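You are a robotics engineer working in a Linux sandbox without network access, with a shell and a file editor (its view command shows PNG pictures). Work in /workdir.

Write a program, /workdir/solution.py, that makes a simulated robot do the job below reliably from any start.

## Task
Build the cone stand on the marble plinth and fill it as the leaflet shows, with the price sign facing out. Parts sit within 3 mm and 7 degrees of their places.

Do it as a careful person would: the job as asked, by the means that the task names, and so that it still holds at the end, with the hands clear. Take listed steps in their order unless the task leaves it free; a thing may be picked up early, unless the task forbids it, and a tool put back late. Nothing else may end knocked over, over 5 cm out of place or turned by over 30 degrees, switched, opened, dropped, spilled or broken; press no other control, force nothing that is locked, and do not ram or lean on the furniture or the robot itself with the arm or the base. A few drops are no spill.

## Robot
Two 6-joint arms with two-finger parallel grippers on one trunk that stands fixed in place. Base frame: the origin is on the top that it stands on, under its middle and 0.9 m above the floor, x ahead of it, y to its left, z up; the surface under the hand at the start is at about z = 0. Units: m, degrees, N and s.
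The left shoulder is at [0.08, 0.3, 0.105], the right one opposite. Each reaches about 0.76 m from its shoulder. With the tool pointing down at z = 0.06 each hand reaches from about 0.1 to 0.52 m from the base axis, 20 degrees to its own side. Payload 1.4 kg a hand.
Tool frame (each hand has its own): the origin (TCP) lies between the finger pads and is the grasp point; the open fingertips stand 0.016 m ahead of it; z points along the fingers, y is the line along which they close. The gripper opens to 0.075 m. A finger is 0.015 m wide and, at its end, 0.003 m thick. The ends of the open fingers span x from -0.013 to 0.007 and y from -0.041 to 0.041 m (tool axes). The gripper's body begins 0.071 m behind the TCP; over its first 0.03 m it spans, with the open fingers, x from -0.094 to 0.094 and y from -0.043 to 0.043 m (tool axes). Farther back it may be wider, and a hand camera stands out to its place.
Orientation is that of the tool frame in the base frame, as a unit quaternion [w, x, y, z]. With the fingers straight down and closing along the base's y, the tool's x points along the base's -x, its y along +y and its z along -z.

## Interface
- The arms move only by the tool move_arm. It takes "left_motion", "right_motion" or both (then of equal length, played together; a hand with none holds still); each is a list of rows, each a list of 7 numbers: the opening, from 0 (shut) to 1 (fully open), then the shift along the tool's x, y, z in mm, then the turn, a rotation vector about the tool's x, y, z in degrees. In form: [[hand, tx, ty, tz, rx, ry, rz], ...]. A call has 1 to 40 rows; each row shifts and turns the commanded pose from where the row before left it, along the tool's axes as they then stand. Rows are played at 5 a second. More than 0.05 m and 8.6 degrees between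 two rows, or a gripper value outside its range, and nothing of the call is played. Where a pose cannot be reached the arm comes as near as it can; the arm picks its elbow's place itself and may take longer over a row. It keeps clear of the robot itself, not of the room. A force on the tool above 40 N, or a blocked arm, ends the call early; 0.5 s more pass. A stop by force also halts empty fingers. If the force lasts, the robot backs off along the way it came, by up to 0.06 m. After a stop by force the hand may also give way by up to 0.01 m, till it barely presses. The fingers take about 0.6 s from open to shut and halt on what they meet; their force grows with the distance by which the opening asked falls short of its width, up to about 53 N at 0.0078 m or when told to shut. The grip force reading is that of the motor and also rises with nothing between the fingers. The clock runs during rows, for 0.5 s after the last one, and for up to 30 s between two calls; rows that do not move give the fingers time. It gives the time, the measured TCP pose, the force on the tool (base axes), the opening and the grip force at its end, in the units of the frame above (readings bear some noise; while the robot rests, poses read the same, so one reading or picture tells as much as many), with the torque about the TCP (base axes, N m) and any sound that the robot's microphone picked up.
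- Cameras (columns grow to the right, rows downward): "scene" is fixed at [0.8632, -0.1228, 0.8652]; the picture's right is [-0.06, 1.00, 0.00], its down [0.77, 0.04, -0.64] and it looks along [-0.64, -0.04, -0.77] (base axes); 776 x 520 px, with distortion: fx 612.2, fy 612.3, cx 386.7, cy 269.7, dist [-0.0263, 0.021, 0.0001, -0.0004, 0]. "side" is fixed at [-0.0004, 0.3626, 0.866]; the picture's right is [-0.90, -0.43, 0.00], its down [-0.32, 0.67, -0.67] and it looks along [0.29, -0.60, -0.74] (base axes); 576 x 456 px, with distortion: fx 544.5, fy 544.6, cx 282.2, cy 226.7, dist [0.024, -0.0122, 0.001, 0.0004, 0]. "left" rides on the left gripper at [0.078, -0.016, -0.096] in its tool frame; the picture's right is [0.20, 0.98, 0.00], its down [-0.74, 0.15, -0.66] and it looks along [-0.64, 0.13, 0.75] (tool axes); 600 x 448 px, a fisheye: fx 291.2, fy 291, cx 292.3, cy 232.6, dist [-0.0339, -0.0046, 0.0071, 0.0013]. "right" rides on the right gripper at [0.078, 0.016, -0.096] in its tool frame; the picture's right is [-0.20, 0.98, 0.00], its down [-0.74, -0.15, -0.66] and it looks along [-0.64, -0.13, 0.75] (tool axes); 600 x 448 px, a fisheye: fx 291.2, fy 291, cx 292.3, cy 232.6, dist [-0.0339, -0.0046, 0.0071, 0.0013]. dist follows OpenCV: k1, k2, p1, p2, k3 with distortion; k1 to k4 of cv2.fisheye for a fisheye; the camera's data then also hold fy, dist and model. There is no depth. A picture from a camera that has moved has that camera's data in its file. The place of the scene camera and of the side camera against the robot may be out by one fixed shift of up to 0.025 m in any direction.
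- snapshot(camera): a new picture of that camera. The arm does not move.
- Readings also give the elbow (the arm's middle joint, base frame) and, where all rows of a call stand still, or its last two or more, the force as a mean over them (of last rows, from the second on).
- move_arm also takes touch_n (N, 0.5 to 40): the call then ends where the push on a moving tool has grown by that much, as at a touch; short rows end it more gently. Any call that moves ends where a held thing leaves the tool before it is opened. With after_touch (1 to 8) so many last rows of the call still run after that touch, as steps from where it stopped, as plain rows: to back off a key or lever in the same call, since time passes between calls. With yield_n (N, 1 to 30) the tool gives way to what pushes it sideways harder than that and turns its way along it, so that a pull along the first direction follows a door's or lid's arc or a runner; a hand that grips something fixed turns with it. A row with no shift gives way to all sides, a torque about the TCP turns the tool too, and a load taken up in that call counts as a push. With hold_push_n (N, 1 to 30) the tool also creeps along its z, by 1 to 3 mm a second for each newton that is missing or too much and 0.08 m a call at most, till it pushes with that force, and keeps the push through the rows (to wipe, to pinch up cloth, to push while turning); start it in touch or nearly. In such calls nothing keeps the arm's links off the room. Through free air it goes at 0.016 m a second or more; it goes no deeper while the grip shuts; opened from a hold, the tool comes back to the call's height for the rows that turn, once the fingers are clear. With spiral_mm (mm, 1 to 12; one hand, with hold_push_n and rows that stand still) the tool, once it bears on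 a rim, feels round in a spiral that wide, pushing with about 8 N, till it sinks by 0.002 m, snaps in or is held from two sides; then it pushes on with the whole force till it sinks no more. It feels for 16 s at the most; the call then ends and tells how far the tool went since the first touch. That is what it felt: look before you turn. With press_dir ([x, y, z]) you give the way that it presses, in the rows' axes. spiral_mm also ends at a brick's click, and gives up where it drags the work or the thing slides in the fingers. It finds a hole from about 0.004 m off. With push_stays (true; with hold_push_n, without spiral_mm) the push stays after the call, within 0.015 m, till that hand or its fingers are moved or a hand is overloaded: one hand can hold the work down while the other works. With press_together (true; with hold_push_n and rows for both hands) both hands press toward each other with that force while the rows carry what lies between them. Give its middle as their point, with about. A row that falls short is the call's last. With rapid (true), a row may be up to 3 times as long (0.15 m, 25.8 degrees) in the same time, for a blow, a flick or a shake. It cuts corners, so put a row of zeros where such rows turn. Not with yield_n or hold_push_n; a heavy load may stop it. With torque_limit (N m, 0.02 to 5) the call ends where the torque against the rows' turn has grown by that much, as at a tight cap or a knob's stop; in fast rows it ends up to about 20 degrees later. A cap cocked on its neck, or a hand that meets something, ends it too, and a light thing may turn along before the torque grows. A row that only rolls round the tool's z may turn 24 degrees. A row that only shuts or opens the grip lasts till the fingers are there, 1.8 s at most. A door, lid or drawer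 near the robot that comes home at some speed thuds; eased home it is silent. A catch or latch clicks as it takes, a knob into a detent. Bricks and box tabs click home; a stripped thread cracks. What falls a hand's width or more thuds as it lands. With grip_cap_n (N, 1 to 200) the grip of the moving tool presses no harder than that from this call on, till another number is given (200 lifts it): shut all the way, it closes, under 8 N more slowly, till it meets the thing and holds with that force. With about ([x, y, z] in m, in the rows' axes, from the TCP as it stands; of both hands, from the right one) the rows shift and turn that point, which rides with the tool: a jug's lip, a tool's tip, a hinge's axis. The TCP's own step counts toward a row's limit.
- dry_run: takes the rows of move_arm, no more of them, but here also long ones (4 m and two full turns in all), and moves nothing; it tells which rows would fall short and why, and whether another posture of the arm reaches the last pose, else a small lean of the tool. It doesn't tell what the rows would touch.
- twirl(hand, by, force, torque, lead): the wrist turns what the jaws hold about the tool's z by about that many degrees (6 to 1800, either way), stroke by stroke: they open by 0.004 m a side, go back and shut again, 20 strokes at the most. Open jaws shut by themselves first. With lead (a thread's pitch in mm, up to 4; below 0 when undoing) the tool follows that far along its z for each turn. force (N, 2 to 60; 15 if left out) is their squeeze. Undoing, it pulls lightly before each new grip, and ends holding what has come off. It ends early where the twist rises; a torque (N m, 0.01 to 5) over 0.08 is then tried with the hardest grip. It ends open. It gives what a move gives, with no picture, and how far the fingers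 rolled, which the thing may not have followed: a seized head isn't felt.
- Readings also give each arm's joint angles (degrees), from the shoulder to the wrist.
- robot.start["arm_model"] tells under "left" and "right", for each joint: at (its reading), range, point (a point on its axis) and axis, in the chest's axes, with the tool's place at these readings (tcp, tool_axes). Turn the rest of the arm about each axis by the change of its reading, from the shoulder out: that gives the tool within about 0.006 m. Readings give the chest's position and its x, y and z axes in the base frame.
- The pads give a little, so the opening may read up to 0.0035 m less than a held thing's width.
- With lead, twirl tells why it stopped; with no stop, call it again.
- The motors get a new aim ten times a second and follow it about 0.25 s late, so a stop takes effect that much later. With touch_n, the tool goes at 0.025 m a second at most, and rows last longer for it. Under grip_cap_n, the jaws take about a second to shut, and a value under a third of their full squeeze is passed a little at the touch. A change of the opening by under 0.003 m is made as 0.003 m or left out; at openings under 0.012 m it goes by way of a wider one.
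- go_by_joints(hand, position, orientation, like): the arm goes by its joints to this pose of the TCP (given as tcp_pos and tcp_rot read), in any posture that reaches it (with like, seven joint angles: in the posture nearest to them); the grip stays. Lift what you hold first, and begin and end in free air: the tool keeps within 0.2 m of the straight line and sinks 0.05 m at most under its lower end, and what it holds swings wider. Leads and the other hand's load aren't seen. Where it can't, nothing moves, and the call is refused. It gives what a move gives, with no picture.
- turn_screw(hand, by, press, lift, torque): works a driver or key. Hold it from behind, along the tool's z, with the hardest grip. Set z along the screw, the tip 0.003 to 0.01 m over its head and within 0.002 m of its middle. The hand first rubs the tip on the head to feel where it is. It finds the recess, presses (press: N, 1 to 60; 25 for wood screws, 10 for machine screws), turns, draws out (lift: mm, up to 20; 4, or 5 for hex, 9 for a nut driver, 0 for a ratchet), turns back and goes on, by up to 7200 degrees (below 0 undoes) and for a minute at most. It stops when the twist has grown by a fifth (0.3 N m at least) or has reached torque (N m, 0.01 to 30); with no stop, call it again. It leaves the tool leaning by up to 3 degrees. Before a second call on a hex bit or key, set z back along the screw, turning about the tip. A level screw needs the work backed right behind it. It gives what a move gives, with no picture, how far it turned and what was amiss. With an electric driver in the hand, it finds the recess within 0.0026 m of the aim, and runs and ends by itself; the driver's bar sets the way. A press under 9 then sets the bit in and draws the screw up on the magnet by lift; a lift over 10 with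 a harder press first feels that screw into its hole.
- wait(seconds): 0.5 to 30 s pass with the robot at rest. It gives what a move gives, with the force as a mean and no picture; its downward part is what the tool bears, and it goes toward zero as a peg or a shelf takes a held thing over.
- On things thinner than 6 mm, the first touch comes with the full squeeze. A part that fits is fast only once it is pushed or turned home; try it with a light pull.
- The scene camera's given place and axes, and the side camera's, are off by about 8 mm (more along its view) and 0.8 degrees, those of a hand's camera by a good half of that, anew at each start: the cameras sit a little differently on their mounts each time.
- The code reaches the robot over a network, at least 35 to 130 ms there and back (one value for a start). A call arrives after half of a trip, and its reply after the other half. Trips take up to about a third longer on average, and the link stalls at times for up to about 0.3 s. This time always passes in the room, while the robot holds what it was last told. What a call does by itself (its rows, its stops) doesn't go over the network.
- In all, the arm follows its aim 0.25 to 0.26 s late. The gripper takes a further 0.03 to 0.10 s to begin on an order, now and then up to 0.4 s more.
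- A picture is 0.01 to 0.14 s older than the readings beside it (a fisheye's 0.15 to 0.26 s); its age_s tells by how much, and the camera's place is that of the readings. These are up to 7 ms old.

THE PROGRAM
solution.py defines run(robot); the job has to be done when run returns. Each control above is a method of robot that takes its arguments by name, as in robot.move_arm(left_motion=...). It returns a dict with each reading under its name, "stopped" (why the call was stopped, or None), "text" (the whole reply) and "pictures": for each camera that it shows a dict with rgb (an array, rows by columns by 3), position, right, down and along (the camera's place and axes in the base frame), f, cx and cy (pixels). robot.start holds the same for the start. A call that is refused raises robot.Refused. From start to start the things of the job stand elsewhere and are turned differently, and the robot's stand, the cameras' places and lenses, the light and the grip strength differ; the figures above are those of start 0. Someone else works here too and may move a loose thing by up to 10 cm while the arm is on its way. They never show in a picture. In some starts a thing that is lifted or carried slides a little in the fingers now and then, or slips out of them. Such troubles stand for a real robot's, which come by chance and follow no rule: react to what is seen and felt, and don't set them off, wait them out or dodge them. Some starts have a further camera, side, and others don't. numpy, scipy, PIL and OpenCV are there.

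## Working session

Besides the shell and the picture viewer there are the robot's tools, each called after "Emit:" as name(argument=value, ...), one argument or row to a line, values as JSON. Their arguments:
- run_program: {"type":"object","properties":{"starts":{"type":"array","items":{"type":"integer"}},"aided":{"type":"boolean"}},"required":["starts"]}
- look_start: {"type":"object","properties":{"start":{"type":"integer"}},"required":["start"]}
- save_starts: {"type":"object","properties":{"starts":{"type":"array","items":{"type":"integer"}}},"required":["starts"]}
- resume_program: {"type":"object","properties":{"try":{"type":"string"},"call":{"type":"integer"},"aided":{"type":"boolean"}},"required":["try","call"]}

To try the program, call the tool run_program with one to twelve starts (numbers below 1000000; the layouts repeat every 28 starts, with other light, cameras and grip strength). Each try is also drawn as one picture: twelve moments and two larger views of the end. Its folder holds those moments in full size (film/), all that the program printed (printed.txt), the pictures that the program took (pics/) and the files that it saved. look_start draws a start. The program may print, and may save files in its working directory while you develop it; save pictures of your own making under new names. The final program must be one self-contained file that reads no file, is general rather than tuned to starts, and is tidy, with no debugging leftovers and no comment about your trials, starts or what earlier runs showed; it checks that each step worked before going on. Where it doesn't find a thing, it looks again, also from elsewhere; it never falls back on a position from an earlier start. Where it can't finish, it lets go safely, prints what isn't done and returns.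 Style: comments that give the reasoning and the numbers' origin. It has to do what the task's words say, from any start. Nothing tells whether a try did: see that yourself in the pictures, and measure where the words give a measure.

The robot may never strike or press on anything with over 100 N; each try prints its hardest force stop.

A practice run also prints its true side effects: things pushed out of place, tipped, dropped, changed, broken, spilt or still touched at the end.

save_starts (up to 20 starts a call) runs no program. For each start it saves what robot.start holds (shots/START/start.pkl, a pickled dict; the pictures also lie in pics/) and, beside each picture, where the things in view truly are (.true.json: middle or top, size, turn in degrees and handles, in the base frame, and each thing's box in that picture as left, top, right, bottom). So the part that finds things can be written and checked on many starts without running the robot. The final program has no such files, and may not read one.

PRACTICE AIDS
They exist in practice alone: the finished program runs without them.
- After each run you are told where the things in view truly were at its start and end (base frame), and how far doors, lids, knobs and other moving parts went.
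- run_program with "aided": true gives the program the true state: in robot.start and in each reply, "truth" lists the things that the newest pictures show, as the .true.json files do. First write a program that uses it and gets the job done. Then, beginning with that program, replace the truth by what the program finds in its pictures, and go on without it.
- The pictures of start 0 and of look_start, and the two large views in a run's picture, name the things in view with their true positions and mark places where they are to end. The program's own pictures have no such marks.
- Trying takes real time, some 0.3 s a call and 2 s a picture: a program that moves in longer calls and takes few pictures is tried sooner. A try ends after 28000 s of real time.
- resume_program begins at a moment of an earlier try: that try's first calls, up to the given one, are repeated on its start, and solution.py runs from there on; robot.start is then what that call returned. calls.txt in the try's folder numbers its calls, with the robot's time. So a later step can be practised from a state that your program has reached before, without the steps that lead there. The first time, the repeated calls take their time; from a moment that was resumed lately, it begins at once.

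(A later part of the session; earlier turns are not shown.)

```bash
cd /workdir; cat src/p5*.py src/p6*.py
```

```text
# ---------------------------------------------------------------- planning

BACK_OFF = 45  # a hand comes to a grasp, and leaves it, along this much of its own z


class Grasps:
    """The ways to pinch a shape: tool poses in its frame, with the widths and a cost for each."""

    def __init__(self, shape, families):
        """A family is (point, closing axis, angles of the fingers from straight down, cost)."""
        solid, tools, widths, costs = shape.solids[0], [], [], []
        for point, closing, angles, cost in families:
            for angle, way, depth in itertools.product(angles, (1, -1), (3, 9, 12.5)):
                y, z = way * closing, rotation(angle * DEG * closing) @ -Z
                tool = pose(np.array([np.cross(y, z), y, z]).T, point - depth * z)
                width = self.width(solid, inv(solid.frame) @ tool, depth)
                palm = hand_balls('left', 0)[2 * len(FINGER):]
                if width and (solid.distance(moved(inv(solid.frame) @ tool, palm[:, :3])) > palm[:, 3] + 4).all():
                    tools.append(tool)
                    widths.append(width)
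                    costs.append(cost + 0.5 * (depth - 3))  # the very tips hold less well
        self.tools, self.widths, self.costs = np.array(tools), np.array(widths), np.array(costs)

    @staticmethod
    def width(solid, tool, depth):
        """The gap at which the fingers meet the solid; None if they would not meet it near their tips."""
        along, back, _ = np.array(FINGER_SECTIONS).T
        face = np.array([(x, 0, z) for z in np.arange(15, -50, -2.0)
                         for x in np.arange(7.5, np.interp(-z, -along, back), -2.0)])
        halves = np.arange(1, GAP_OPEN / 2, 0.5)
        inside = solid.distance(moved(tool, face[:, None] + np.outer(halves, Y))) < 0
        widths = 2 * (inside * halves).max(1)
        near = norm(face - depth * Z, axis=1) < 13
        return widths.max() if widths[near].max() > max(widths.max() - 1, 0) else None


TAKING, LEAVING = 6, 4  # what each finger has to spare as the hand comes for a thing, or leaves it


def opening(width, spare):
    return np.minimum(width + 2 * spare, GAP_OPEN)


class Planner:
    """Clearance, paths, views and grasps for one arm among the things as they are now believed.

    without: things to leave out. alone: the other arm will be out of the way by then."""
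    LEVERS = np.array([600, 600, 500, 260, 220, 140])  # how far a joint's radian moves the hand

    def __init__(self, scene, arm, without=(), alone=False):
        self.scene, self.arm = scene, arm
        self.load = moved_balls(arm.held.local, arm.held.shape.balls) if arm.held else np.zeros((0, 4))
        self.solids = [(solid, inv(frame)) for solid, frame in scene.solids([arm.held, *without])]
        self.solids += [(solid, inv(solid.frame)) for solid in scene.keep_out]
        other = scene.arms[arm is scene.arms[0]]
        # The robot refuses to come within about 4 cm of itself.
        bulk = arm_balls(other.frames)[:3] if alone else np.vstack([other.balls()[2 * len(FINGER):], [*other.pose[:3, 3], 25]])
        self.robot = np.vstack([bulk, scene.POLE]) + [0, 0, 0, 30]

    def clearance(self, postures, gap, loaded=True):
        """The least distance to anything in each posture; gap is one number or one for each."""
        frames = link_frames(self.arm.base, postures)
        hand = np.tile(hand_balls(self.arm.side, 0), (len(postures), 1, 1))
        hand[:, :len(FINGER), 1] += np.reshape(gap, (-1, 1)) / 2
        hand[:, len(FINGER):2 * len(FINGER), 1] -= np.reshape(gap, (-1, 1)) / 2
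        hand[:, 2 * len(FINGER):, 3] += 2
        hand[..., :3] = moved(frames[:, 6], hand[..., :3])
        links = arm_balls(frames) + [0, 0, 0, 5]
        bulky = np.concatenate([hand[:, 2 * len(FINGER):], hand[:, [1, len(FINGER) + 1]]], 1)
        balls = np.concatenate([hand, links[:, 4:]] + [moved_balls(frames[:, 6], self.load)] * loaded, 1)
        least = np.minimum((balls[..., 2] - balls[..., 3]).min(1), self.apart(bulky, links[:, :7]) - self.scene.SELF_GAP)
        least = np.minimum(least, self.apart(np.concatenate([bulky, links[:, 9:]], 1), self.robot[None]))
        for solid, back in self.solids:
            near = solid.box_distance(moved(back, frames[:, 6, :3, 3])) < 330
            points, radii = moved(back, balls[near, :, :3]), balls[near, :, 3]
            distances = solid.box_distance(points) - radii
            close = distances < 40
            distances[close] = solid.distance(points[close]) - radii[close]
            least[near] = np.minimum(least[near], distances.min(1))
        return least

    @staticmethod
    def apart(these, those):
        squares = (dot(these[..., :3], these[..., :3])[..., None] + dot(those[..., :3], those[..., :3])[:, None]
                   - 2 * these[..., :3] @ np.swapaxes(those[..., :3], 1, 2))
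        return (np.sqrt(abs(squares)) - these[..., 3:] - those[:, None, :, 3]).min((1, 2))

    def between(self, a, b, step_mm):
        return np.linspace(a, b, int(norm((b - a) * self.LEVERS) / step_mm) + 2)

    def route(self, goal, gap, margin):
        """Postures from the present one to the goal, straight between them (RRT-connect).

        Near its two ends a path need only keep the clearance that these have."""
        start = self.arm.posture(self.arm.pose)
        ends = np.array([start, goal])
        tight = np.minimum(self.clearance(ends, gap) - 1.5, margin)

        def free(a, b):
            postures = self.between(a, b, 14)
            away = norm((postures[:, None] - ends) * self.LEVERS, axis=2)
            needed = np.minimum((tight + 0.12 * np.maximum(away - 15, 0)).min(1), margin)
            return all((self.clearance(postures[i::4], gap) > needed[i::4]).all() for i in range(min(4, len(postures))))

        trees = [[(start, None)], [(goal, None)]]

        def grow(tree, target, reach):
            nearest = min(tree, key=lambda node: norm((node[0] - target) * self.LEVERS))
            share = min(1, reach / (norm((target - nearest[0]) * self.LEVERS) + 1e-9))
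            posture = nearest[0] + share * (target - nearest[0])
            if free(nearest[0], posture):
                tree.append((posture, nearest))
                return tree[-1]

        def branch(node):
            return branch(node[1]) + [node[0]] if node else []

        if free(start, goal):
            return [start, goal]
        for count in range(1500):
            mine, theirs = trees[count % 2], trees[1 - count % 2]
            target = np.clip(RANDOM.normal(ends[RANDOM.integers(2)] - [0, 0.3, 0, 0, 0, 0], 0.5),
                             JOINT_LOW + 8 * DEG, JOINT_HIGH - 8 * DEG)
            target[2] = max(target[2], -55 * DEG)
            node = grow(mine, target, RANDOM.choice([40, 120, 250]))
            joint = node and grow(theirs, node[0], np.inf)
            if joint:
                path = (branch(node) + branch(joint)[-2::-1])[::1 if mine is trees[0] else -1]
                break
        else:
            raise Trouble(f'no free way for the {self.arm.side} arm')
        for _ in range(25):  # cuts corners
            if len(path) > 2:
                i, j = np.sort(RANDOM.choice(len(path) - 1, 2, replace=False))
                a, b = (path[k] + RANDOM.choice([0, 0.5, 1]) * (path[k + 1] - path[k]) for k in (i, j))
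                if free(a, b):
                    path = path[:i + 1] + [a, b] + path[j + 1:]
                    path = path[:1] + [b for a, b in zip(path, path[1:]) if norm(b - a) > 1e-6]
        return path

    def views(self, target, distances, margin, count=24):
        """Free postures in which the camera has the target above or between the fingertips."""
        size = 5000
        rise = np.arcsin(RANDOM.uniform(0.25, 1, size))
        aims = (shift(*target) @ turn(Z, RANDOM.uniform(0, 2 * np.pi, size)) @ turn(Y, np.pi / 2 + rise)
                @ shift(0, 0, -RANDOM.uniform(*distances, size)) @ turn(Z, RANDOM.uniform(0, 2 * np.pi, size))
                @ turn(X, RANDOM.uniform(-24, -6, size) * DEG) @ turn(Y, RANDOM.uniform(-18, 18, size) * DEG))
        postures = self.arm.posture(aims @ inv(self.arm.camera.mount))
        postures = postures[self.arm.room(postures) > 5 * DEG][:400]
        if len(postures):
            postures = postures[self.clearance(postures, self.arm.gap) > margin]
        return postures[:count]

    def outlook(self, posture):
        """The joints' frames, the camera's pose and the robot's balls in a posture."""
        frames = link_frames(self.arm.base, posture)
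        other = self.scene.arms[self.arm is self.scene.arms[0]]
        balls = np.vstack([moved_balls(frames[6], hand_balls(self.arm.side, self.arm.gap)), arm_balls(frames),
                           moved_balls(frames[6], self.load), other.balls(), self.scene.POLE])
        return frames, frames[6] @ self.arm.camera.mount, balls

    def lesson(self, posture, things):
        """How much a picture of these things from a posture would teach the filter, in nats."""
        camera, cov = self.arm.camera, self.scene.belief.cov
        frames, view, balls = self.outlook(posture)
        rows = [np.zeros((1, len(cov)))]
        for thing in things:
            T = thing.pose
            pick = self.scene.visible(camera, view, thing.shape, T, self.scene.solids([thing, self.arm.held]), balls)
            if len(pick) >= 25:
                eye = (inv(T) @ view)[:3, 3]
                J = edge_jacobian(camera, *thing.shape.outline(eye, pick)[:2], eye)
                rows.append(np.linalg.qr(J, 'r') / Picture.EDGE_NOISE @ adjoint(inv(T))
                            @ (thing.sensitivity(len(cov)) - camera.sensitivity(len(cov), frames)))
        H = np.vstack(rows)
        return 0.5 * np.linalg.slogdet(np.eye(len(H)) + H @ cov @ H.T)[1]

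    def coverage(self, posture, points):
        """The share of these points that the camera would see from a posture."""
        _, view, balls = self.outlook(posture)
        return self.scene.in_sight(self.arm.camera, view, points, self.scene.solids([self.arm.held]), balls).mean()

    def merits(self, tools, widths, spare, rise):
        """Scores tool poses for taking or leaving a thing that goes straight up by `rise`.

        Above zero is fit for use: about 10 for plenty of room, less as joints or things come close."""
        ways = np.stack([tools, tools @ shift(0, 0, -BACK_OFF / 2), tools @ shift(0, 0, -BACK_OFF),
                         shift(0, 0, rise / 2) @ tools, shift(0, 0, rise) @ tools], 1)
        postures = self.arm.posture(ways)
        merit = np.minimum(self.arm.room(postures).min(1) / DEG - 2, 10)
        merit[merit <= 0] = -np.inf
        for way, slack in enumerate([0, 0, 3, 0, 3]):
            left = merit > -10
            if left.any():
                gaps = opening(widths[left], spare) if way < 3 else widths[left]
                merit[left] = np.minimum(merit[left], 2 * (self.clearance(postures[left, way], gaps, False) - slack))
        return np.where(merit > -10, merit, -np.inf)

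    def best_tools(self, shape, at, tools, widths, spare, rise):
        """For each grasp, its best merit and tool pose over the symmetries of a thing at a pose."""
        options = at @ shape.symmetries[:, None] @ tools
        merit = self.merits(options.reshape(-1, 4, 4), np.tile(widths, len(options)), spare, rise).reshape(options.shape[:2])
        merit -= 2 * (1 + options[..., 2, 2])  # a leaning hand is a little less sure
        for failed in self.arm.setbacks[-4:]:  # what went wrong once is better done another way
            apart = (options - failed)[..., :3, :] / [0.5, 0.5, 0.5, 60]
            merit -= 5 * np.exp(-(apart ** 2).sum((-1, -2)))
        best, each = merit.argmax(0), np.arange(len(tools))
        return merit[best, each], options[best, each]


def standard_grasps(upright, shelf, sign, cones):
    """Cheapest are the grasps that hold firmly and that the hand's own camera sees well."""
    fan = np.arange(-105, 106, 15)
    upright.grasps = Grasps(upright, [(24 * Z, Y, fan, 0), (36 * Z, X, fan, 1), (-3 * Z, X, (-90, 90), 4)])
    shelf.grasps = Grasps(shelf, [(x * X, Y, fan[2:-2], abs(x) / 15) for x in (-34, 0, 34)])
    sign.grasps = Grasps(sign, [(17 * Z, X, fan, 0), (8 * Z, X, fan, 0.5), (15 * Z, Y, fan, 0), (21 * Z, Y, fan[4:-4], 0)])
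    grasps = Grasps(cones[0], [(height * Z, Y, range(0, 136, 15), cost)
                               for height, cost in ((44, 1), (34, 0), (20, 1), (0, 3), (-20, 6))])
    for cone in cones:
        cone.grasps = grasps



# ---------------------------------------------------------------- moving and looking

class Mover:
    """Drives the arms and their cameras, and keeps the scene up to date."""
    # Spots on the table whose surroundings cover it.
    SPOTS = np.array([(470, -130), (260, -40), (290, -400), (430, 250), (500, 80), (450, 470), (300, -220),
                      (230, 200), (280, -600), (560, 330), (480, -480), (150, -100), (260, 480)])

    def __init__(self, robot):
        self.robot, self.scene = robot, Scene(robot.start)
        self.arms = self.scene.arms
        self.watcher = None  # an arm that looks on while the other works

    def other(self, arm):
        return self.arms[arm is self.arms[0]]

    def order(self, control, **arguments):
        try:
            reply = control(**arguments)
        except self.robot.Refused as refusal:
            raise Trouble(f'the robot refused: {refusal}')
        for arm in self.arms:
            arm.take(reply)
        return reply

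    def play(self, arm, commands, rest=2, **options):
        """Plays commanded poses, a row each, then rows at rest. Returns why it stopped, if it did."""
        commands = [arm.command, *commands]
        commands += commands[-1:] * rest
        for first in range(0, len(commands) - 1, 40):
            part = commands[first:first + 41]
            rows = [[float(arm.grip), *(step_between(a, b) / spread(1, 1)).tolist()] for a, b in zip(part, part[1:])]
            reply = self.order(self.robot.move_arm, **{arm.side + '_motion': rows}, **options)
            stop = reply['stopped'] or ('out of reach' if 'out of reach' in reply['text'] else None)
            arm.command = arm.read if stop else part[-1]  # after a stop the robot goes on from where it is
            if stop and arm.held:
                self.order(self.robot.wait, seconds=1.5)  # empty fingers need a second to shut
            if arm.held and arm.gap < 2:
                thing, arm.held = arm.held, None
                thing.lose()
                raise Trouble(f'the {thing.name} slipped out of the fingers')
            if stop:
                return stop

    def set_gap(self, arm, gap, **options):
        arm.grip = gap / GAP_OPEN
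        self.play(arm, [], rest=4, **options)

    def relax(self, arm):
        """Takes the command back to where the tool is, so that it stops pushing."""
        self.play(arm, straight(arm.command, arm.read)[1:], rest=1)
        arm.strain(3)

    def travel(self, arm, goal, margin=15):
        """Goes round all that is known to a posture."""
        planner = Planner(self.scene, arm)
        path = planner.route(goal, max(arm.gap, arm.grip * GAP_OPEN), margin)
        commands = []
        for a, b in zip(path, path[1:]):
            steps = planner.between(a, b, 16 if arm.held else 20)[1:]
            commands += [arm.reading_for(posture) for posture in [*steps, b]]  # pauses at corners
        stop = self.play(arm, [*straight(arm.command, arm.reading_for(path[0]))[1:], *commands])
        if arm.held:
            arm.held.loosen(arm.held.leeway / 3)
        if stop:
            raise Trouble(f'the {arm.side} arm stopped on its way: {stop}')
        # Summed over many rows, the robot's command drifts from this copy of it. In free air the
        # reading scatters round the command, so it sets the copy right little by little.
        arm.command = arm.command @ motion(step_between(arm.command, arm.read) / 5)

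    def glide(self, arm, tool, step_mm=7, **options):
        """Moves the tool straight to a true pose nearby.

        The soft joints lag behind their command by about the same amount there as here, so the
        command moves by just the change that the readings are to make."""
        posture = arm.posture(tool)
        if arm.room(posture) < 0:
            raise Trouble(f'the {arm.side} arm cannot reach where it should go')
        goal = arm.reading_for(posture)
        command = pose(arm.command[:3, :3] @ arm.read[:3, :3].T @ goal[:3, :3],
                       arm.command[:3, 3] - arm.read[:3, 3] + goal[:3, 3])
        return self.play(arm, straight(arm.command, command, step_mm)[1:], **options)

    def steer(self, arm, aim, points, tolerance, subjects):
        """Brings the tool to aim(), a pose that hangs on what is believed, looking as it goes.

        The joints stick and slip by some 0.2 degrees, so each move ends about a millimetre off,
        at random: it is repeated until these points of the tool happen to be within tolerance.
        Returns the things that the last pictures showed."""
        def error():
            tool = aim()
            return max(norm((moved(tool, points) - moved(arm.pose, points)) * [1, 1, 0.6], axis=1).max(),
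                       0.5 * tolerance * norm(step_between(arm.pose, tool)[3:]) / DEG)

        free_lag = (arm.command - arm.read)[:3, 3]
        for _ in range(3):
            for attempt in range(7):
                if error() < tolerance * (1 + 0.08 * attempt):
                    break
                stop = self.glide(arm, aim())
                if stop or norm((arm.command - arm.read)[:3, 3] - free_lag) > 12:  # about 12 N
                    self.relax(arm)
                    raise Trouble(f'the {arm.side} hand is held up: {stop or "something is in its way"}')
            seen = self.look_on(arm, subjects)
            if error() < 1.5 * tolerance or not all(self.is_sure(thing) for thing in subjects):
                break
        return seen

    @staticmethod
    def is_sure(thing):
        """Whether a thing can be relied on to be where it is believed; one poor picture is forgiven."""
        return thing.known and thing.confirmed and thing.misses < 2

    def park(self, arm):
        """Folds an empty arm up at its own side, out of the other's way."""
        posture = np.array([65 if arm.side == 'left' else -65, -25, 10, -45, 0, 0]) * DEG
        if arm is self.watcher:
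            self.watcher = None
        if not arm.held and abs(arm.posture(arm.pose) - posture).max() > 8 * DEG:
            self.travel(arm, posture)

    def look(self, camera, subjects=()):
        """Takes a picture and studies it; returns the things that showed."""
        shot = self.robot.snapshot(camera=camera.name)['pictures'][camera.name]
        return self.scene.study(Picture(camera, shot['rgb']), subjects)

    def look_on(self, arm, subjects):
        """Looks at an arm's work with its own camera, and with the watcher's if there is one."""
        seen = self.look(arm.camera, subjects)
        return seen | self.look(self.watcher.camera, subjects) if self.watcher else seen

    def go_to_view(self, arm, target, distances, worth, margin=20):
        """Goes to the view of a point that is worth most, the nearer first if all else is equal."""
        planner, here = Planner(self.scene, arm), arm.posture(arm.pose)
        postures = planner.views(target, distances, margin)
        values = [worth(planner, posture) - norm((posture - here) * planner.LEVERS) / 1500 for posture in postures]
        for best in np.argsort(values)[::-1][:3]:
            try:
                self.travel(arm, postures[best], margin)
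                return True
            except Trouble as trouble:
                print(trouble)
        return False

    def inspect(self, arm, things, distances=(140, 250)):
        """Looks at things from where that teaches most; returns the things that showed."""
        target = np.mean([moved(thing.pose, thing.shape.balls[:, :3]).mean(0) for thing in things], 0)
        if self.go_to_view(arm, target, distances, lambda planner, posture: planner.lesson(posture, things)):
            return self.look(arm.camera, things[:1])
        return set()

    def arm_for(self, spot, rank=0):
        """The arm that is nearest to a spot (or the farther one), once the other has made room."""
        arm = sorted(self.arms, key=lambda arm: norm(arm.base[:2, 3] - spot[:2]))[rank]
        self.park(self.other(arm))
        return arm

    def survey(self, spot):
        """Takes a picture of a spot's surroundings."""
        arm = self.arm_for(spot)
        patch = np.c_[np.vstack([disc(radius, *spot)[::4] for radius in (50, 110, 170)]), np.full(48, 30)]
        if self.go_to_view(arm, np.r_[spot, 20], (260, 400),
                           lambda planner, posture: 10 * planner.coverage(posture, patch), 25):
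            self.look(arm.camera)

    def overlook(self):
        for arm in self.arms:
            self.park(arm)
        self.look(self.scene.overview)

    def locate(self, thing):
        """Makes sure by a close look where a thing is. If it is not where it was, the search
        begins with the overview and goes on round that place, in ever wider circles."""
        last = thing.pose[:2, 3] if thing.known else thing.last_spot
        spots = sorted(self.SPOTS, key=lambda spot: norm(spot - last))
        searches = [None, last, last, *spots[:4], None, last, *spots]
        fruitless = 0
        while True:
            if thing.known and thing.misses < 2 and fruitless < 4:
                if thing in self.inspect(self.arm_for(thing.pose[:3, 3], int(fruitless == 2)), [thing]):
                    return
                fruitless += 1
                continue
            if not searches:
                raise Trouble(f'the {thing.name} cannot be found')
            spot, fruitless = searches.pop(0), 2 * (fruitless > 0)
            self.overlook() if spot is None else self.survey(spot)
```

```bash
cd /workdir; cat src/p7*.py; cat dev/hook.py dev/m3.py mk.sh
```

```text
# ---------------------------------------------------------------- the job

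def level(x, y, z, yaw_deg=0):
    return shift(x, y, z) @ turn(Z, yaw_deg * DEG)


class Seat:
    """A place for a thing, on a carrier or on the table. The thing comes down to it from above.

    depth: how long the tab and its slot overlap; 0 for a loose fit.
    stages: the heights at which the hand halts to look and to correct.
    releases: the heights at which it may let go, where there is no room to go all the way."""

    def __init__(self, carrier, local, depth=0, stages=(25, 8), releases=(0,)):
        self.carrier, self.local, self.depth, self.releases = carrier, local, depth, releases
        self.stages = (depth + 16, depth + 3.5) if depth else stages

    @property
    def pose(self):
        return self.carrier.pose @ self.local if self.carrier else self.local


# The next step with a thing: the tool's pose is that for taking it or, once it is held, for leaving it.
Step = collections.namedtuple('Step', 'score arm grasp tool seat')


class Job(Mover):
    FOOT, TAB = 13, 18  # the lengths of the parts' lower tabs and of an upright's upper one
    CONE_GRIP = 14  # N; enough for a cone's weight, and gentle on its paper

    def __init__(self, robot):
        super().__init__(robot)
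        new = self.scene.new
        upright, shelf, sign = upright_shape(), shelf_shape(), sign_shape()
        cones = [ConeShape(colour) for colour in (RED, YELLOW, GREEN)]
        standard_grasps(upright, shelf, sign, cones)
        self.plinth = plinth = new('plinth', plinth_shape(), flat=True)
        self.parts_board = board = new('parts board', parts_board_shape(), flat=True)
        self.cone_board = new('cone board', cone_board_shape(), flat=True)
        self.leaflet = new('leaflet', leaflet_shape(), flat=True)
        self.shelf = new('shelf', shelf)
        self.uprights = [new(f'{which} upright', upright) for which in ('first', 'second')]
        self.sign = new('price sign', sign)
        self.cones = [new(f'{name} cone', shape) for name, shape in zip(('red', 'yellow', 'green'), cones)]
        new('bottle cap', cap_shape(), flat=True)

        # Where the parts wait on their board, and where the leaflet has them.
        slots = [level(70, 10, HOLDER_TOP, 90), level(70, -80, HOLDER_TOP, 90), level(70, 100, HOLDER_TOP)]
        self.shelf.seats = [Seat(board, level(-50, 0, HOLDER_TOP + 4, 90), releases=(1,))]
        self.sign.seats = [Seat(board, slot @ way @ shift(0, 0, -SIGN_FOOT), self.FOOT)
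                           for slot in slots[::-1] for way in (EYE, HALF_TURN)]
        for part, way in zip(self.uprights, (1, -1)):
            part.seats = [Seat(board, slot @ shift(0, 0, -UPRIGHT_FOOT), self.FOOT) for slot in slots[:2][::way]]
        for part in (self.shelf, self.sign, *self.uprights):
            part.put(board, part.seats[0].local, spread(1, 1))
        upright_z = PLINTH_TOP - UPRIGHT_FOOT
        self.end_slots = [Seat(plinth, level(x, ROW_Y, upright_z, 90), self.FOOT) for x in (-SLOT_X, SLOT_X)]
        self.goals = dict(zip(self.uprights, self.end_slots))
        self.goals[self.shelf] = Seat(plinth, level(0, ROW_Y, upright_z + UPRIGHT_SHOULDER + 4), self.TAB)
        for cone, x in zip(self.cones, (-CONE_PITCH, 0, CONE_PITCH)):  # the tip stands in the plinth's hole
            self.goals[cone] = Seat(plinth, level(x, ROW_Y, 73), stages=(90, 26), releases=(1.5, 10))
        self.goals[self.sign] = Seat(plinth, level(0, SIGN_Y, PLINTH_TOP - SIGN_FOOT), self.FOOT, releases=(0, 7))
        for part, goal in self.goals.items():
            part.seats = part.seats + (self.end_slots if part in self.uprights else [goal])
        self.done, self.failures = set(), collections.Counter()

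    # ---- getting to know the table and the arms

    def explore(self):
        """Finds all things. Until then the hands stay above the tallest loose thing, and short of
        the far side, where the leaflet and the bottle stand."""
        self.scene.keep_out = [Solid([[(150, 0), (900, 0), (900, 280), (575, 280), (490, 140), (150, 140)]], 2000, ON_EDGE)]
        for arm in self.arms:  # leaning the upper arm back lifts the hand straight off what lies under it
            postures = np.linspace(arm.q, arm.q - [0, 26 * DEG, 0, 0, 0, 0], 8)[1:]
            self.play(arm, link_frames(SHOULDERS[arm.side], postures)[:, 6])
        self.overlook()
        wanted = [self.plinth, self.parts_board, self.cone_board, self.leaflet, *self.cones]
        spots = itertools.cycle(self.SPOTS)
        for count in range(3 * len(self.SPOTS)):
            unsure = [thing for thing in wanted if not thing.confirmed or thing.misses]
            if not unsure:
                self.scene.keep_out = [block((200, 2000, 230), (740, 0, 115))]
                return
            found = [thing for thing in unsure if thing.known and not thing.misses]
            self.survey(found[count % len(found)].pose[:2, 3] if found and count % 4 < 3 else next(spots))
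        raise Trouble('not found: ' + ', '.join(thing.name for thing in unsure))

    def calibrate(self):
        """Lets each arm look at the plinth and at its own board from the most telling postures."""
        for arm in self.arms[::-1]:
            self.park(self.other(arm))
            board = min(self.parts_board, self.cone_board, key=lambda board: norm((board.pose - arm.base)[:2, 3]))
            for things in [[self.plinth]] * 4 + [[board, *self.scene.cargo(board)]] * 3:
                self.inspect(arm, things, (170, 330))

    # ---- choosing how to bring a thing to its seat

    def lift(self, thing):
        """How far a thing has to go straight up to come clear of what holds it."""
        balls = moved_balls(thing.pose, thing.shape.balls)
        return next((height for height in (28, 40, 55, 70)
                     if self.scene.clearance(balls + [0, 0, height, 0], [thing]) > 5), 90)

    def prospects(self, arm, thing, seat, tools, widths):
        """For each grasp: the merit of leaving the thing at a seat, the tool's pose, and the release."""
        planner = Planner(self.scene, arm, [thing], alone=True)
        merits, poses = zip(*(planner.best_tools(thing.shape, shift(0, 0, release) @ seat.pose, tools, widths,
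                                                 LEAVING, seat.stages[0] - release) for release in seat.releases))
        merits = np.array(merits) - 2 * np.arange(len(merits))[:, None]
        best, each = merits.argmax(0), np.arange(len(tools))
        return merits[best, each], np.array(poses)[best, each], np.array(seat.releases)[best]

    def held_prospect(self, thing, seat):
        arm = thing.carrier
        return [each[0] for each in self.prospects(arm, thing, seat, inv(thing.local)[None], np.array([arm.gap]))]

    def is_free(self, seat, thing):
        return all(norm((part.pose - seat.pose)[:2, 3]) > 20
                   for part in (self.sign, *self.uprights) if part.known and part is not thing)

    def stopovers(self, thing):
        """Seats where a thing can be left and taken anew: those on the parts board, then bare spots."""
        yield from (seat for seat in thing.seats if seat.carrier is self.parts_board and self.is_free(seat, thing))
        others = [(solid, inv(frame)) for solid, frame in self.scene.solids([thing])]
        boards = self.parts_board, self.cone_board
        for _ in range(1500):
            rests = thing.shape.rests[:1] if thing in self.cones else thing.shape.rests
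            T = level(RANDOM.uniform(170, 470), RANDOM.uniform(*sorted(board.pose[1, 3] for board in boards)), 0,
                      RANDOM.uniform(0, 360)) @ RANDOM.choice(rests)
            balls = moved_balls(T, thing.shape.balls)
            on = [board for board in boards if (abs(moved(inv(board.pose), balls[:, :3])[:, :2]) < [122, 132]).all()]
            floors = [board.shape.solids[0] for board in on]
            T, balls = shift(0, 0, BOARD_TOP * len(on)) @ T, balls + [0, 0, BOARD_TOP * len(on), 0]
            if all((solid.distance(moved(back, balls[:, :3])) > balls[:, 3] + 20).all()
                   for solid, back in others if not any(solid is floor for floor in floors)):
                yield Seat(None, T, releases=(1.5,))

    def plan(self, thing, goal, stopovers=()):
        """The best step to go on with: straight to the goal if that leaves room enough, or else
        to a stopover from which another grasp gets there."""
        grasps = thing.shape.grasps

        def all_grasps(seat):
            return {arm: self.prospects(arm, thing, seat, grasps.tools, grasps.widths)[0] for arm in self.arms}

        def score(merit, costs=grasps.costs):
            return np.minimum(merit, 4) + 0.3 * (merit - 2 * costs)

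        def first_leg(seat, merits):
            if thing.held:
                merit, tool, _ = self.held_prospect(thing, seat)
                return Step(score(merit, 0) + 2, thing.carrier, None, tool, seat)
            steps = []
            for arm, (merit, tools) in taking.items():
                scores = score(np.minimum(merit, merits[arm]))
                steps.append(Step(scores.max(), arm, scores.argmax(), tools[scores.argmax()], seat))
            return max(steps, key=lambda step: step.score)

        taking = {arm: Planner(self.scene, arm, [thing], alone=True).best_tools(
            thing.shape, thing.pose, grasps.tools, grasps.widths, TAKING, self.lift(thing))
            for arm in self.arms if not thing.held}
        leaving = all_grasps(goal)
        # No stopover can do better than the worse end of the way.
        bar = min(max((score(merit).max() for merit, _ in taking.values()), default=5),
                  max(score(merit).max() for merit in leaving.values()), 5) - 3
        best = first_leg(goal, leaving)
        for count, seat in enumerate(itertools.islice(stopovers, 40)):
            if best.score > bar - count / 10:
                break
            there = all_grasps(seat)
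            onward = max(score(np.minimum(there[arm], leaving[arm])).max() for arm in self.arms)
            step = first_leg(seat, there)
            if min(step.score, onward) - 2 > best.score:
                best = step._replace(score=min(step.score, onward) - 2)
        return best

    # ---- taking and leaving

    def pick(self, thing, step):
        arm, width = step.arm, thing.shape.grasps.widths[step.grasp]
        relative, rise = inv(thing.pose) @ step.tool, self.lift(thing)
        self.park(self.other(arm))
        self.set_gap(arm, opening(width, TAKING))
        self.travel(arm, arm.posture(step.tool @ shift(0, 0, -BACK_OFF)))
        self.look(arm.camera, [thing])
        tips = np.array([(0, -width / 2, 10), (0, width / 2, 10)])

        def aim(back):
            tool = thing.pose @ relative
            if not self.is_sure(thing) or norm((tool - step.tool)[:3, 3]) > 12:
                raise Trouble(f'the {thing.name} is no longer where it was')
            return tool @ shift(0, 0, -back)

        try:
            for back, tolerance in ((25, 2), (0, 1.2)):
                self.steer(arm, lambda: aim(back), tips, tolerance, [thing])
            before = aim(0)
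            self.set_gap(arm, 0, grip_cap_n=self.CONE_GRIP if thing in self.cones else 200)
            if not max(width - 8, 2) < arm.gap < width + 5:
                raise Trouble(f'the fingers did not close on the {thing.name}')
        except Trouble:
            self.set_gap(arm, opening(width, TAKING))
            self.glide(arm, step.tool @ shift(0, 0, -BACK_OFF))
            raise
        # The pads centre and square the thing; only what is off within their plane stays so.
        off = step_between(before, arm.pose) * [1, 0, 1, 0, 1, 0]
        thing.put(arm, inv(relative @ motion(off)), spread(1, (2, 1.5, 2)))
        arm.held, thing.misses = thing, 0
        self.glide(arm, shift(0, 0, rise) @ arm.pose, 4)
        self.look(arm.camera, [thing])

    def place(self, thing, seat):
        arm = thing.carrier
        _, tool, release = self.held_prospect(thing, seat)
        turned = inv(seat.pose) @ shift(0, 0, -release) @ tool @ thing.local  # the symmetry that was chosen
        subjects = [thing, seat.carrier] if seat.carrier else []
        points = thing.shape.balls[:, :3]
        heights = moved(seat.pose @ turned, points)[:, 2]
        lowest = points[heights < heights.min() + 5]

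        def aim(height):
            now = shift(0, 0, height) @ seat.pose @ turned @ inv(thing.local)
            if not all(self.is_sure(each) for each in subjects) or norm((now - tool)[:2, 3]) > 30:
                raise Trouble(f'the {thing.name} or its seat is not where it should be')
            return now

        def come_to(height, tolerance):
            return self.steer(arm, lambda: aim(height), moved(thing.local, lowest), tolerance, subjects)

        self.park(self.other(arm))
        self.travel(arm, arm.posture(aim(seat.stages[0])))
        seen = self.look(arm.camera, subjects)
        try:
            for attempt in range(5):
                if seat.depth and not self.watcher and (attempt or not seen >= set(subjects)):
                    self.watch(arm, subjects)
                come_to(seat.stages[0], 2)
                come_to(seat.stages[1], 0.7 if seat.depth else 1.5)
                if not seat.depth:
                    self.glide(arm, aim(release), 4)
                    break
                self.glide(arm, aim(release - 1 if release else -8), 3)  # a push of some 8 N
                if attempt >= 2 and (arm.pose - aim(release))[2, 3] > 3:
                    self.play(arm, [], hold_push_n=10, spiral_mm=4, press_dir=(-arm.pose[2, :3]).tolist())
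                self.relax(arm)
                thing.loosen(thing.leeway / 4)
                self.look_on(arm, subjects)
                if self.offset(thing, seat)[0] < release + 3:
                    break
                self.back_up(arm, seat)
            else:
                raise Trouble(f'the {thing.name} does not go into its place')
        except Trouble:
            if arm.held:
                self.back_up(arm, seat)
            raise
        self.park(self.other(arm))
        arm.held = None
        thing.put(seat.carrier, seat.local @ turned, spread((1.5, 1.5, 3), 3))
        self.set_gap(arm, opening(max(arm.gap, 6), LEAVING))
        self.glide(arm, arm.pose @ shift(0, 0, -BACK_OFF))
        self.look(arm.camera, [thing])

    def back_up(self, arm, seat):
        """Lifts the held thing straight out of its seat."""
        self.glide(arm, shift(0, 0, max(seat.stages[0] - (arm.held.pose - seat.pose)[2, 3], 0)) @ arm.pose, 4)
        arm.strain(1.5)

    def watch(self, arm, things):
        """Brings the other hand's camera to where it sees both the held thing and its seat."""
        if self.inspect(self.other(arm), things, (170, 300)):
            self.watcher = self.other(arm)

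    # ---- checking, and the order of the work

    def offset(self, thing, seat):
        """How far (mm) and by what angle a thing is from a seat, up to its symmetries."""
        steps = np.array([step_between(seat.pose @ symmetry, thing.pose) for symmetry in thing.shape.symmetries])
        if thing in self.cones:
            steps[:, 5] = 0
        return norm(steps[0, :3]), norm(steps[:, 3:], axis=1).min()

    def check(self, thing):
        """Looks whether a thing sits in its place. A near miss gets a second and a third look."""
        self.done.discard(thing)
        for _ in range(3):
            self.locate(thing)
            if thing in self.uprights:
                nearest = min(self.end_slots, key=lambda slot: self.offset(thing, slot))
                if self.offset(thing, nearest)[0] < 20:
                    self.goals[thing] = nearest
            distance, angle = self.offset(thing, self.goals[thing])
            if distance < 2.4 and angle < 5.5 * DEG:  # a little within the task's 3 mm and 7 degrees
                thing.hand_over(self.plinth, spread(0.5, 1))
                self.done.add(thing)
            if thing in self.done or distance > 8:
                break
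            thing.loosen(thing.leeway / 2)
        return thing in self.done

    def next_part(self):
        """The part that the leaflet's order calls for; None when all are done."""
        held = [arm.held for arm in self.arms if arm.held]
        if held:
            return held[0]
        uprights = [upright for upright in self.uprights if upright not in self.done]
        if uprights:  # either may go into either slot
            taken = [self.goals[upright] for upright in self.uprights if upright in self.done]
            for upright in uprights:
                if not self.is_sure(upright) and self.check(upright):
                    return self.next_part()
            pairs = [(upright, slot) for upright in uprights for slot in self.end_slots if slot not in taken]
            upright, self.goals[upright] = max(pairs, key=lambda pair: self.plan(*pair).score - self.failures[pair[0]])
            return upright
        red, yellow, green = self.cones  # the middle one goes in best while it has no neighbours
        cones = sorted([yellow, red, green], key=lambda cone: self.failures[cone])
        return next((part for part in [self.shelf, *cones, self.sign] if part not in self.done), None)

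    def advance(self, thing):
        """Takes a thing to its place or to a stopover, and checks the outcome."""
        for other in self.scene.things:  # whatever has been moved may be in the way
            if other.confirmed and other.misses > 1 and not other.held and other is not thing:
                self.check(other) if other in self.done else self.locate(other)
        if not self.is_sure(self.plinth):
            self.locate(self.plinth)
        if not thing.held and self.check(thing):
            return
        goal, stopovers = self.goals[thing], []
        while True:
            step = self.plan(thing, goal, itertools.chain(stopovers, self.stopovers(thing)))
            # A cone that lies awkwardly waits for its turn to come again: the others may make room.
            if step.score < (-4 * self.failures[thing] if thing in self.cones and not thing.held else -15):
                raise Trouble(f'no good grasp brings the {thing.name} on')
            try:
                if thing.held:
                    self.place(thing, step.seat)
                    break
                self.pick(thing, step)
                stopovers = [step.seat]
            except Trouble:
                if thing.held or self.is_sure(thing):
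                    step.arm.setbacks.append(step.tool)
                raise
        if step.seat is goal and not self.check(thing):
            raise Trouble(f'the {thing.name} has not stayed in its place')

    def review(self):
        """Looks the finished stand over; a part that does not show in its place is checked by itself."""
        parts, seen = list(self.goals), set()
        for part in parts:
            part.loosen(part.leeway / 3)
        for _ in range(3):
            seen |= self.inspect(self.arm_for(self.plinth.pose[:3, 3]), [self.plinth, *parts], (190, 300))
        for part in parts:
            if part not in seen or not self.is_sure(part) or self.offset(part, self.goals[part])[0] > 2.4:
                self.check(part)

    def build(self):
        self.explore()
        self.calibrate()
        for _ in range(60):
            thing = None
            try:
                thing = self.next_part()
                if thing:
                    self.advance(thing)
                else:
                    self.review()
                    if self.done >= set(self.goals):
                        return
            except Trouble as trouble:
                print(trouble)
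                self.failures[thing] += 1
                if self.failures[thing] > 10:
                    return

    def finish(self):
        """Puts down whatever is still held, takes the hands away and tells what is not done."""
        for arm in self.arms:
            try:
                if arm.held:
                    seats = itertools.islice(self.stopovers(arm.held), 60)
                    self.place(arm.held, max(seats, key=lambda seat: self.held_prospect(arm.held, seat)[0]))
                self.park(arm)
            except Trouble as trouble:
                print(trouble)
        missing = [part.name for part in self.goals if part not in self.done]
        print('Not in place: ' + ', '.join(missing) if missing else 'The stand is built and filled.')


def run(robot):
    job = Job(robot)
    try:
        job.build()
    except Trouble as trouble:
        print(trouble)
    job.finish()


# ======== development only
import pickle, time, traceback
np.set_printoptions(precision=1, suppress=True, linewidth=200)
LOG = []
class Spy:
    def __init__(s, robot): s.r = robot; s.start = robot.start; s.Refused = robot.Refused; s.n = 0; s.truth = robot.start.get('truth'); s.job = None; s.last = robot.start
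    def __getattr__(s, name):
        def call(**kw):
            e = dict(n=s.n + 1, call=name, kw=kw)
            if s.job:
                e['cmd'] = {a.side: a.command for a in s.job.arms}; e['err'] = {a.side: a.errors.copy() for a in s.job.arms}
                e['things'] = {t.name: (getattr(t.carrier, 'name', None) or getattr(t.carrier, 'side', None), t.local, t.pose) for t in s.job.scene.things if t.known}
                e['gap'] = {a.side: a.gap for a in s.job.arms}; e['q'] = {a.side: a.q for a in s.job.arms}; e['over'] = s.job.scene.overview.local; e['flags'] = {t.name: (t.misses, t.confirmed) for t in s.job.scene.things}; e['grip'] = {a.side: a.grip for a in s.job.arms}; e['done'] = [t.name for t in s.job.done]; e['slots'] = [s.job.end_slots.index(s.job.goals[u]) for u in s.job.uprights]
                if name == 'snapshot': e['cov'] = s.job.scene.belief.cov.astype(np.float64)
            r = getattr(s.r, name)(**kw); s.n += 1
            if r.get('truth'): s.truth = r['truth']
            if 'clock' in r: s.last = r
            e['r'] = {k: v for k, v in r.items() if k != 'arm_model'}
            LOG.append(e)
            if name != 'dry_run' and name != 'snapshot':
                ex = [l for l in r['text'].split('\n') if not l.startswith(('left_', 'right_', 'chest', 'clock', 'right joints', 'left joints'))]
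                if ex: print('   #%d TEXT' % s.n, ex)
            return r
        return call
def say(*a): print('#%d %.0fs' % (SPY.n, SPY.last['clock']), *a, flush=True)
_fit, _track, _detect, _look = Scene.fit, Scene.track, Scene.detect, Mover.look
def print(*a, **k): __import__('builtins').print(*(['#%d !!' % SPY.n] if a and isinstance(a[0], Trouble) else []), *a, **k)
FITS = []; NOTES = []
def fit_(s, p, t, *a):
    f = _fit(s, p, t, *a); f.thing = t; f.sur = s.belief.surprise(p.camera, t, f) if f.expected >= 12 and t.known else -1; FITS.append(f); return f
def short(t): return ''.join(w[:2] for w in t.name.split())
def track_(s, p, t, insist):
    FITS.clear(); m = t.misses; r = _track(s, p, t, insist)
    if FITS and (insist or FITS[0].expected >= 20 and (len(FITS) > 1 or t.name == 'plinth')): NOTES.append(short(t) + ('+' if r else '-' if t.misses > m else '?') + '>'.join('%d/%d(%.0f)' % (f.matched, f.expected, f.sur) for f in FITS))
    return r
def detect_(s, p, t, *a):
    FITS.clear(); r = _detect(s, p, t, *a)
    if r: NOTES.append('DET[%s %s %s]' % (short(t), t.pose[:3, 3], max(('%d/%d' % (f.matched, f.expected) for f in FITS if f.thing is t), key=lambda x: eval('2*' + x.replace('/', '-')))))
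    return r
def vec(A, B): return step_between(A, B) / spread(1, 1)
def look_(s, cam, *a):
    NOTES.clear(); r = _look(s, cam, *a)
    for arm in s.arms:
        if arm.held:
            t = arm.held; T, cov = s.scene.belief.doubt(s.plinth, t)
            if getattr(t, 'first', None) is None or t.first[0] != s.picks: t.first = (s.picks, t.local); NOTES.append('local %s' % t.local[:3, 3])
            NOTES.append('| slid %s sd %s' % (vec(inv(t.first[1]), inv(t.local)), np.sqrt(np.diag(cov)) / spread(1, 1)))
            if t in s.goals and s.offset(t, s.goals[t])[0] < 110:
                NOTES.append('at %s' % min((vec(s.goals[t].pose, t.pose @ y) for y in t.shape.symmetries), key=lambda v: norm(v[3:])))
    say('look', cam.name[0], *NOTES); return r
Scene.fit, Scene.track, Scene.detect, Mover.look = fit_, track_, detect_, look_
Job.picks = 0
def wrap(name, before, after=None):
    f = getattr(Job, name)
    def g(s, *a, **k):
        t0 = time.process_time()
        if before: before(s, *a, **k)
        r = f(s, *a, **k)
        if after: after(s, r, time.process_time() - t0, *a, **k)
        return r
    setattr(Job, name, g)
def on_pick(s, t, st):
    s.picks += 1; G = t.shape.grasps; g = st.grasp
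    say('PICK', t.name, st.arm.side, 'at', t.pose[:3, 3], 'grasp', G.tools[g][:3, 3], 'y', G.tools[g][:3, 1], 'z', G.tools[g][:3, 2], 'w', G.widths[g], 'tool z', st.tool[:3, 2], 'lift', s.lift(t))
wrap('pick', on_pick, lambda s, r, dt, t, st: say('  held gap %.1f grip %.0f' % (st.arm.gap, SPY.last[st.arm.side + '_grip_force'])))
wrap('place', lambda s, t, seat: say('PLACE', t.name, 'goal' if seat is s.goals.get(t) else 'stopover', seat.pose[:3, 3], 'release', s.held_prospect(t, seat)[2]))
wrap('plan', None, lambda s, r, dt, t, goal, *a: a and say('plan', t.name, '%.1f' % r[0], r[1].side, 'direct' if r[4] is goal else 'via', '%.0fs' % dt))
wrap('check', None, lambda s, r, dt, t: s.offset(t, s.goals[t])[0] < 40 and say('sits', t.name, r, min((vec(s.goals[t].pose, t.pose @ y) for y in t.shape.symmetries), key=lambda v: norm(v[3:]))))
wrap('watch', lambda s, *a: say('WATCH'))
wrap('review', lambda s: say('REVIEW'))
wrap('calibrate', lambda s: say('CALIBRATE'), lambda s, r, dt: show(s))
def show(job):
    for a in job.arms: print(a.side, *[str(np.round(x, 2).tolist()) for x in (a.errors / np.r_[spread(1, 1), [DEG] * 18, spread(1, 1)]).reshape(5, 6)])
    print('  ', *['%s %s' % (short(t), t.pose[:3, 3]) for t in job.scene.things if t.known])
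def run(robot):
    global SPY
    SPY = Spy(robot); t0 = time.time()
    try:
        job = Job(SPY); SPY.job = job
        try: main(job)
        except Trouble as t: print(t)
        job.finish()
    except Exception: traceback.print_exc(file=__import__('sys').stdout)
    finally:
        if SPY.job: show(SPY.job)
        print('real %.0f s, cpu %.0f s' % (time.time() - t0, time.process_time()))
        pickle.dump(dict(start=robot.start, log=LOG), open('log.pkl', 'wb'))
def main(job):
    job.build()
#!/bin/bash
cd /workdir; cat src/p*.py dev/hook.py dev/$1.py > solution.py; python -m py_compile solution.py && wc -l solution.py
```

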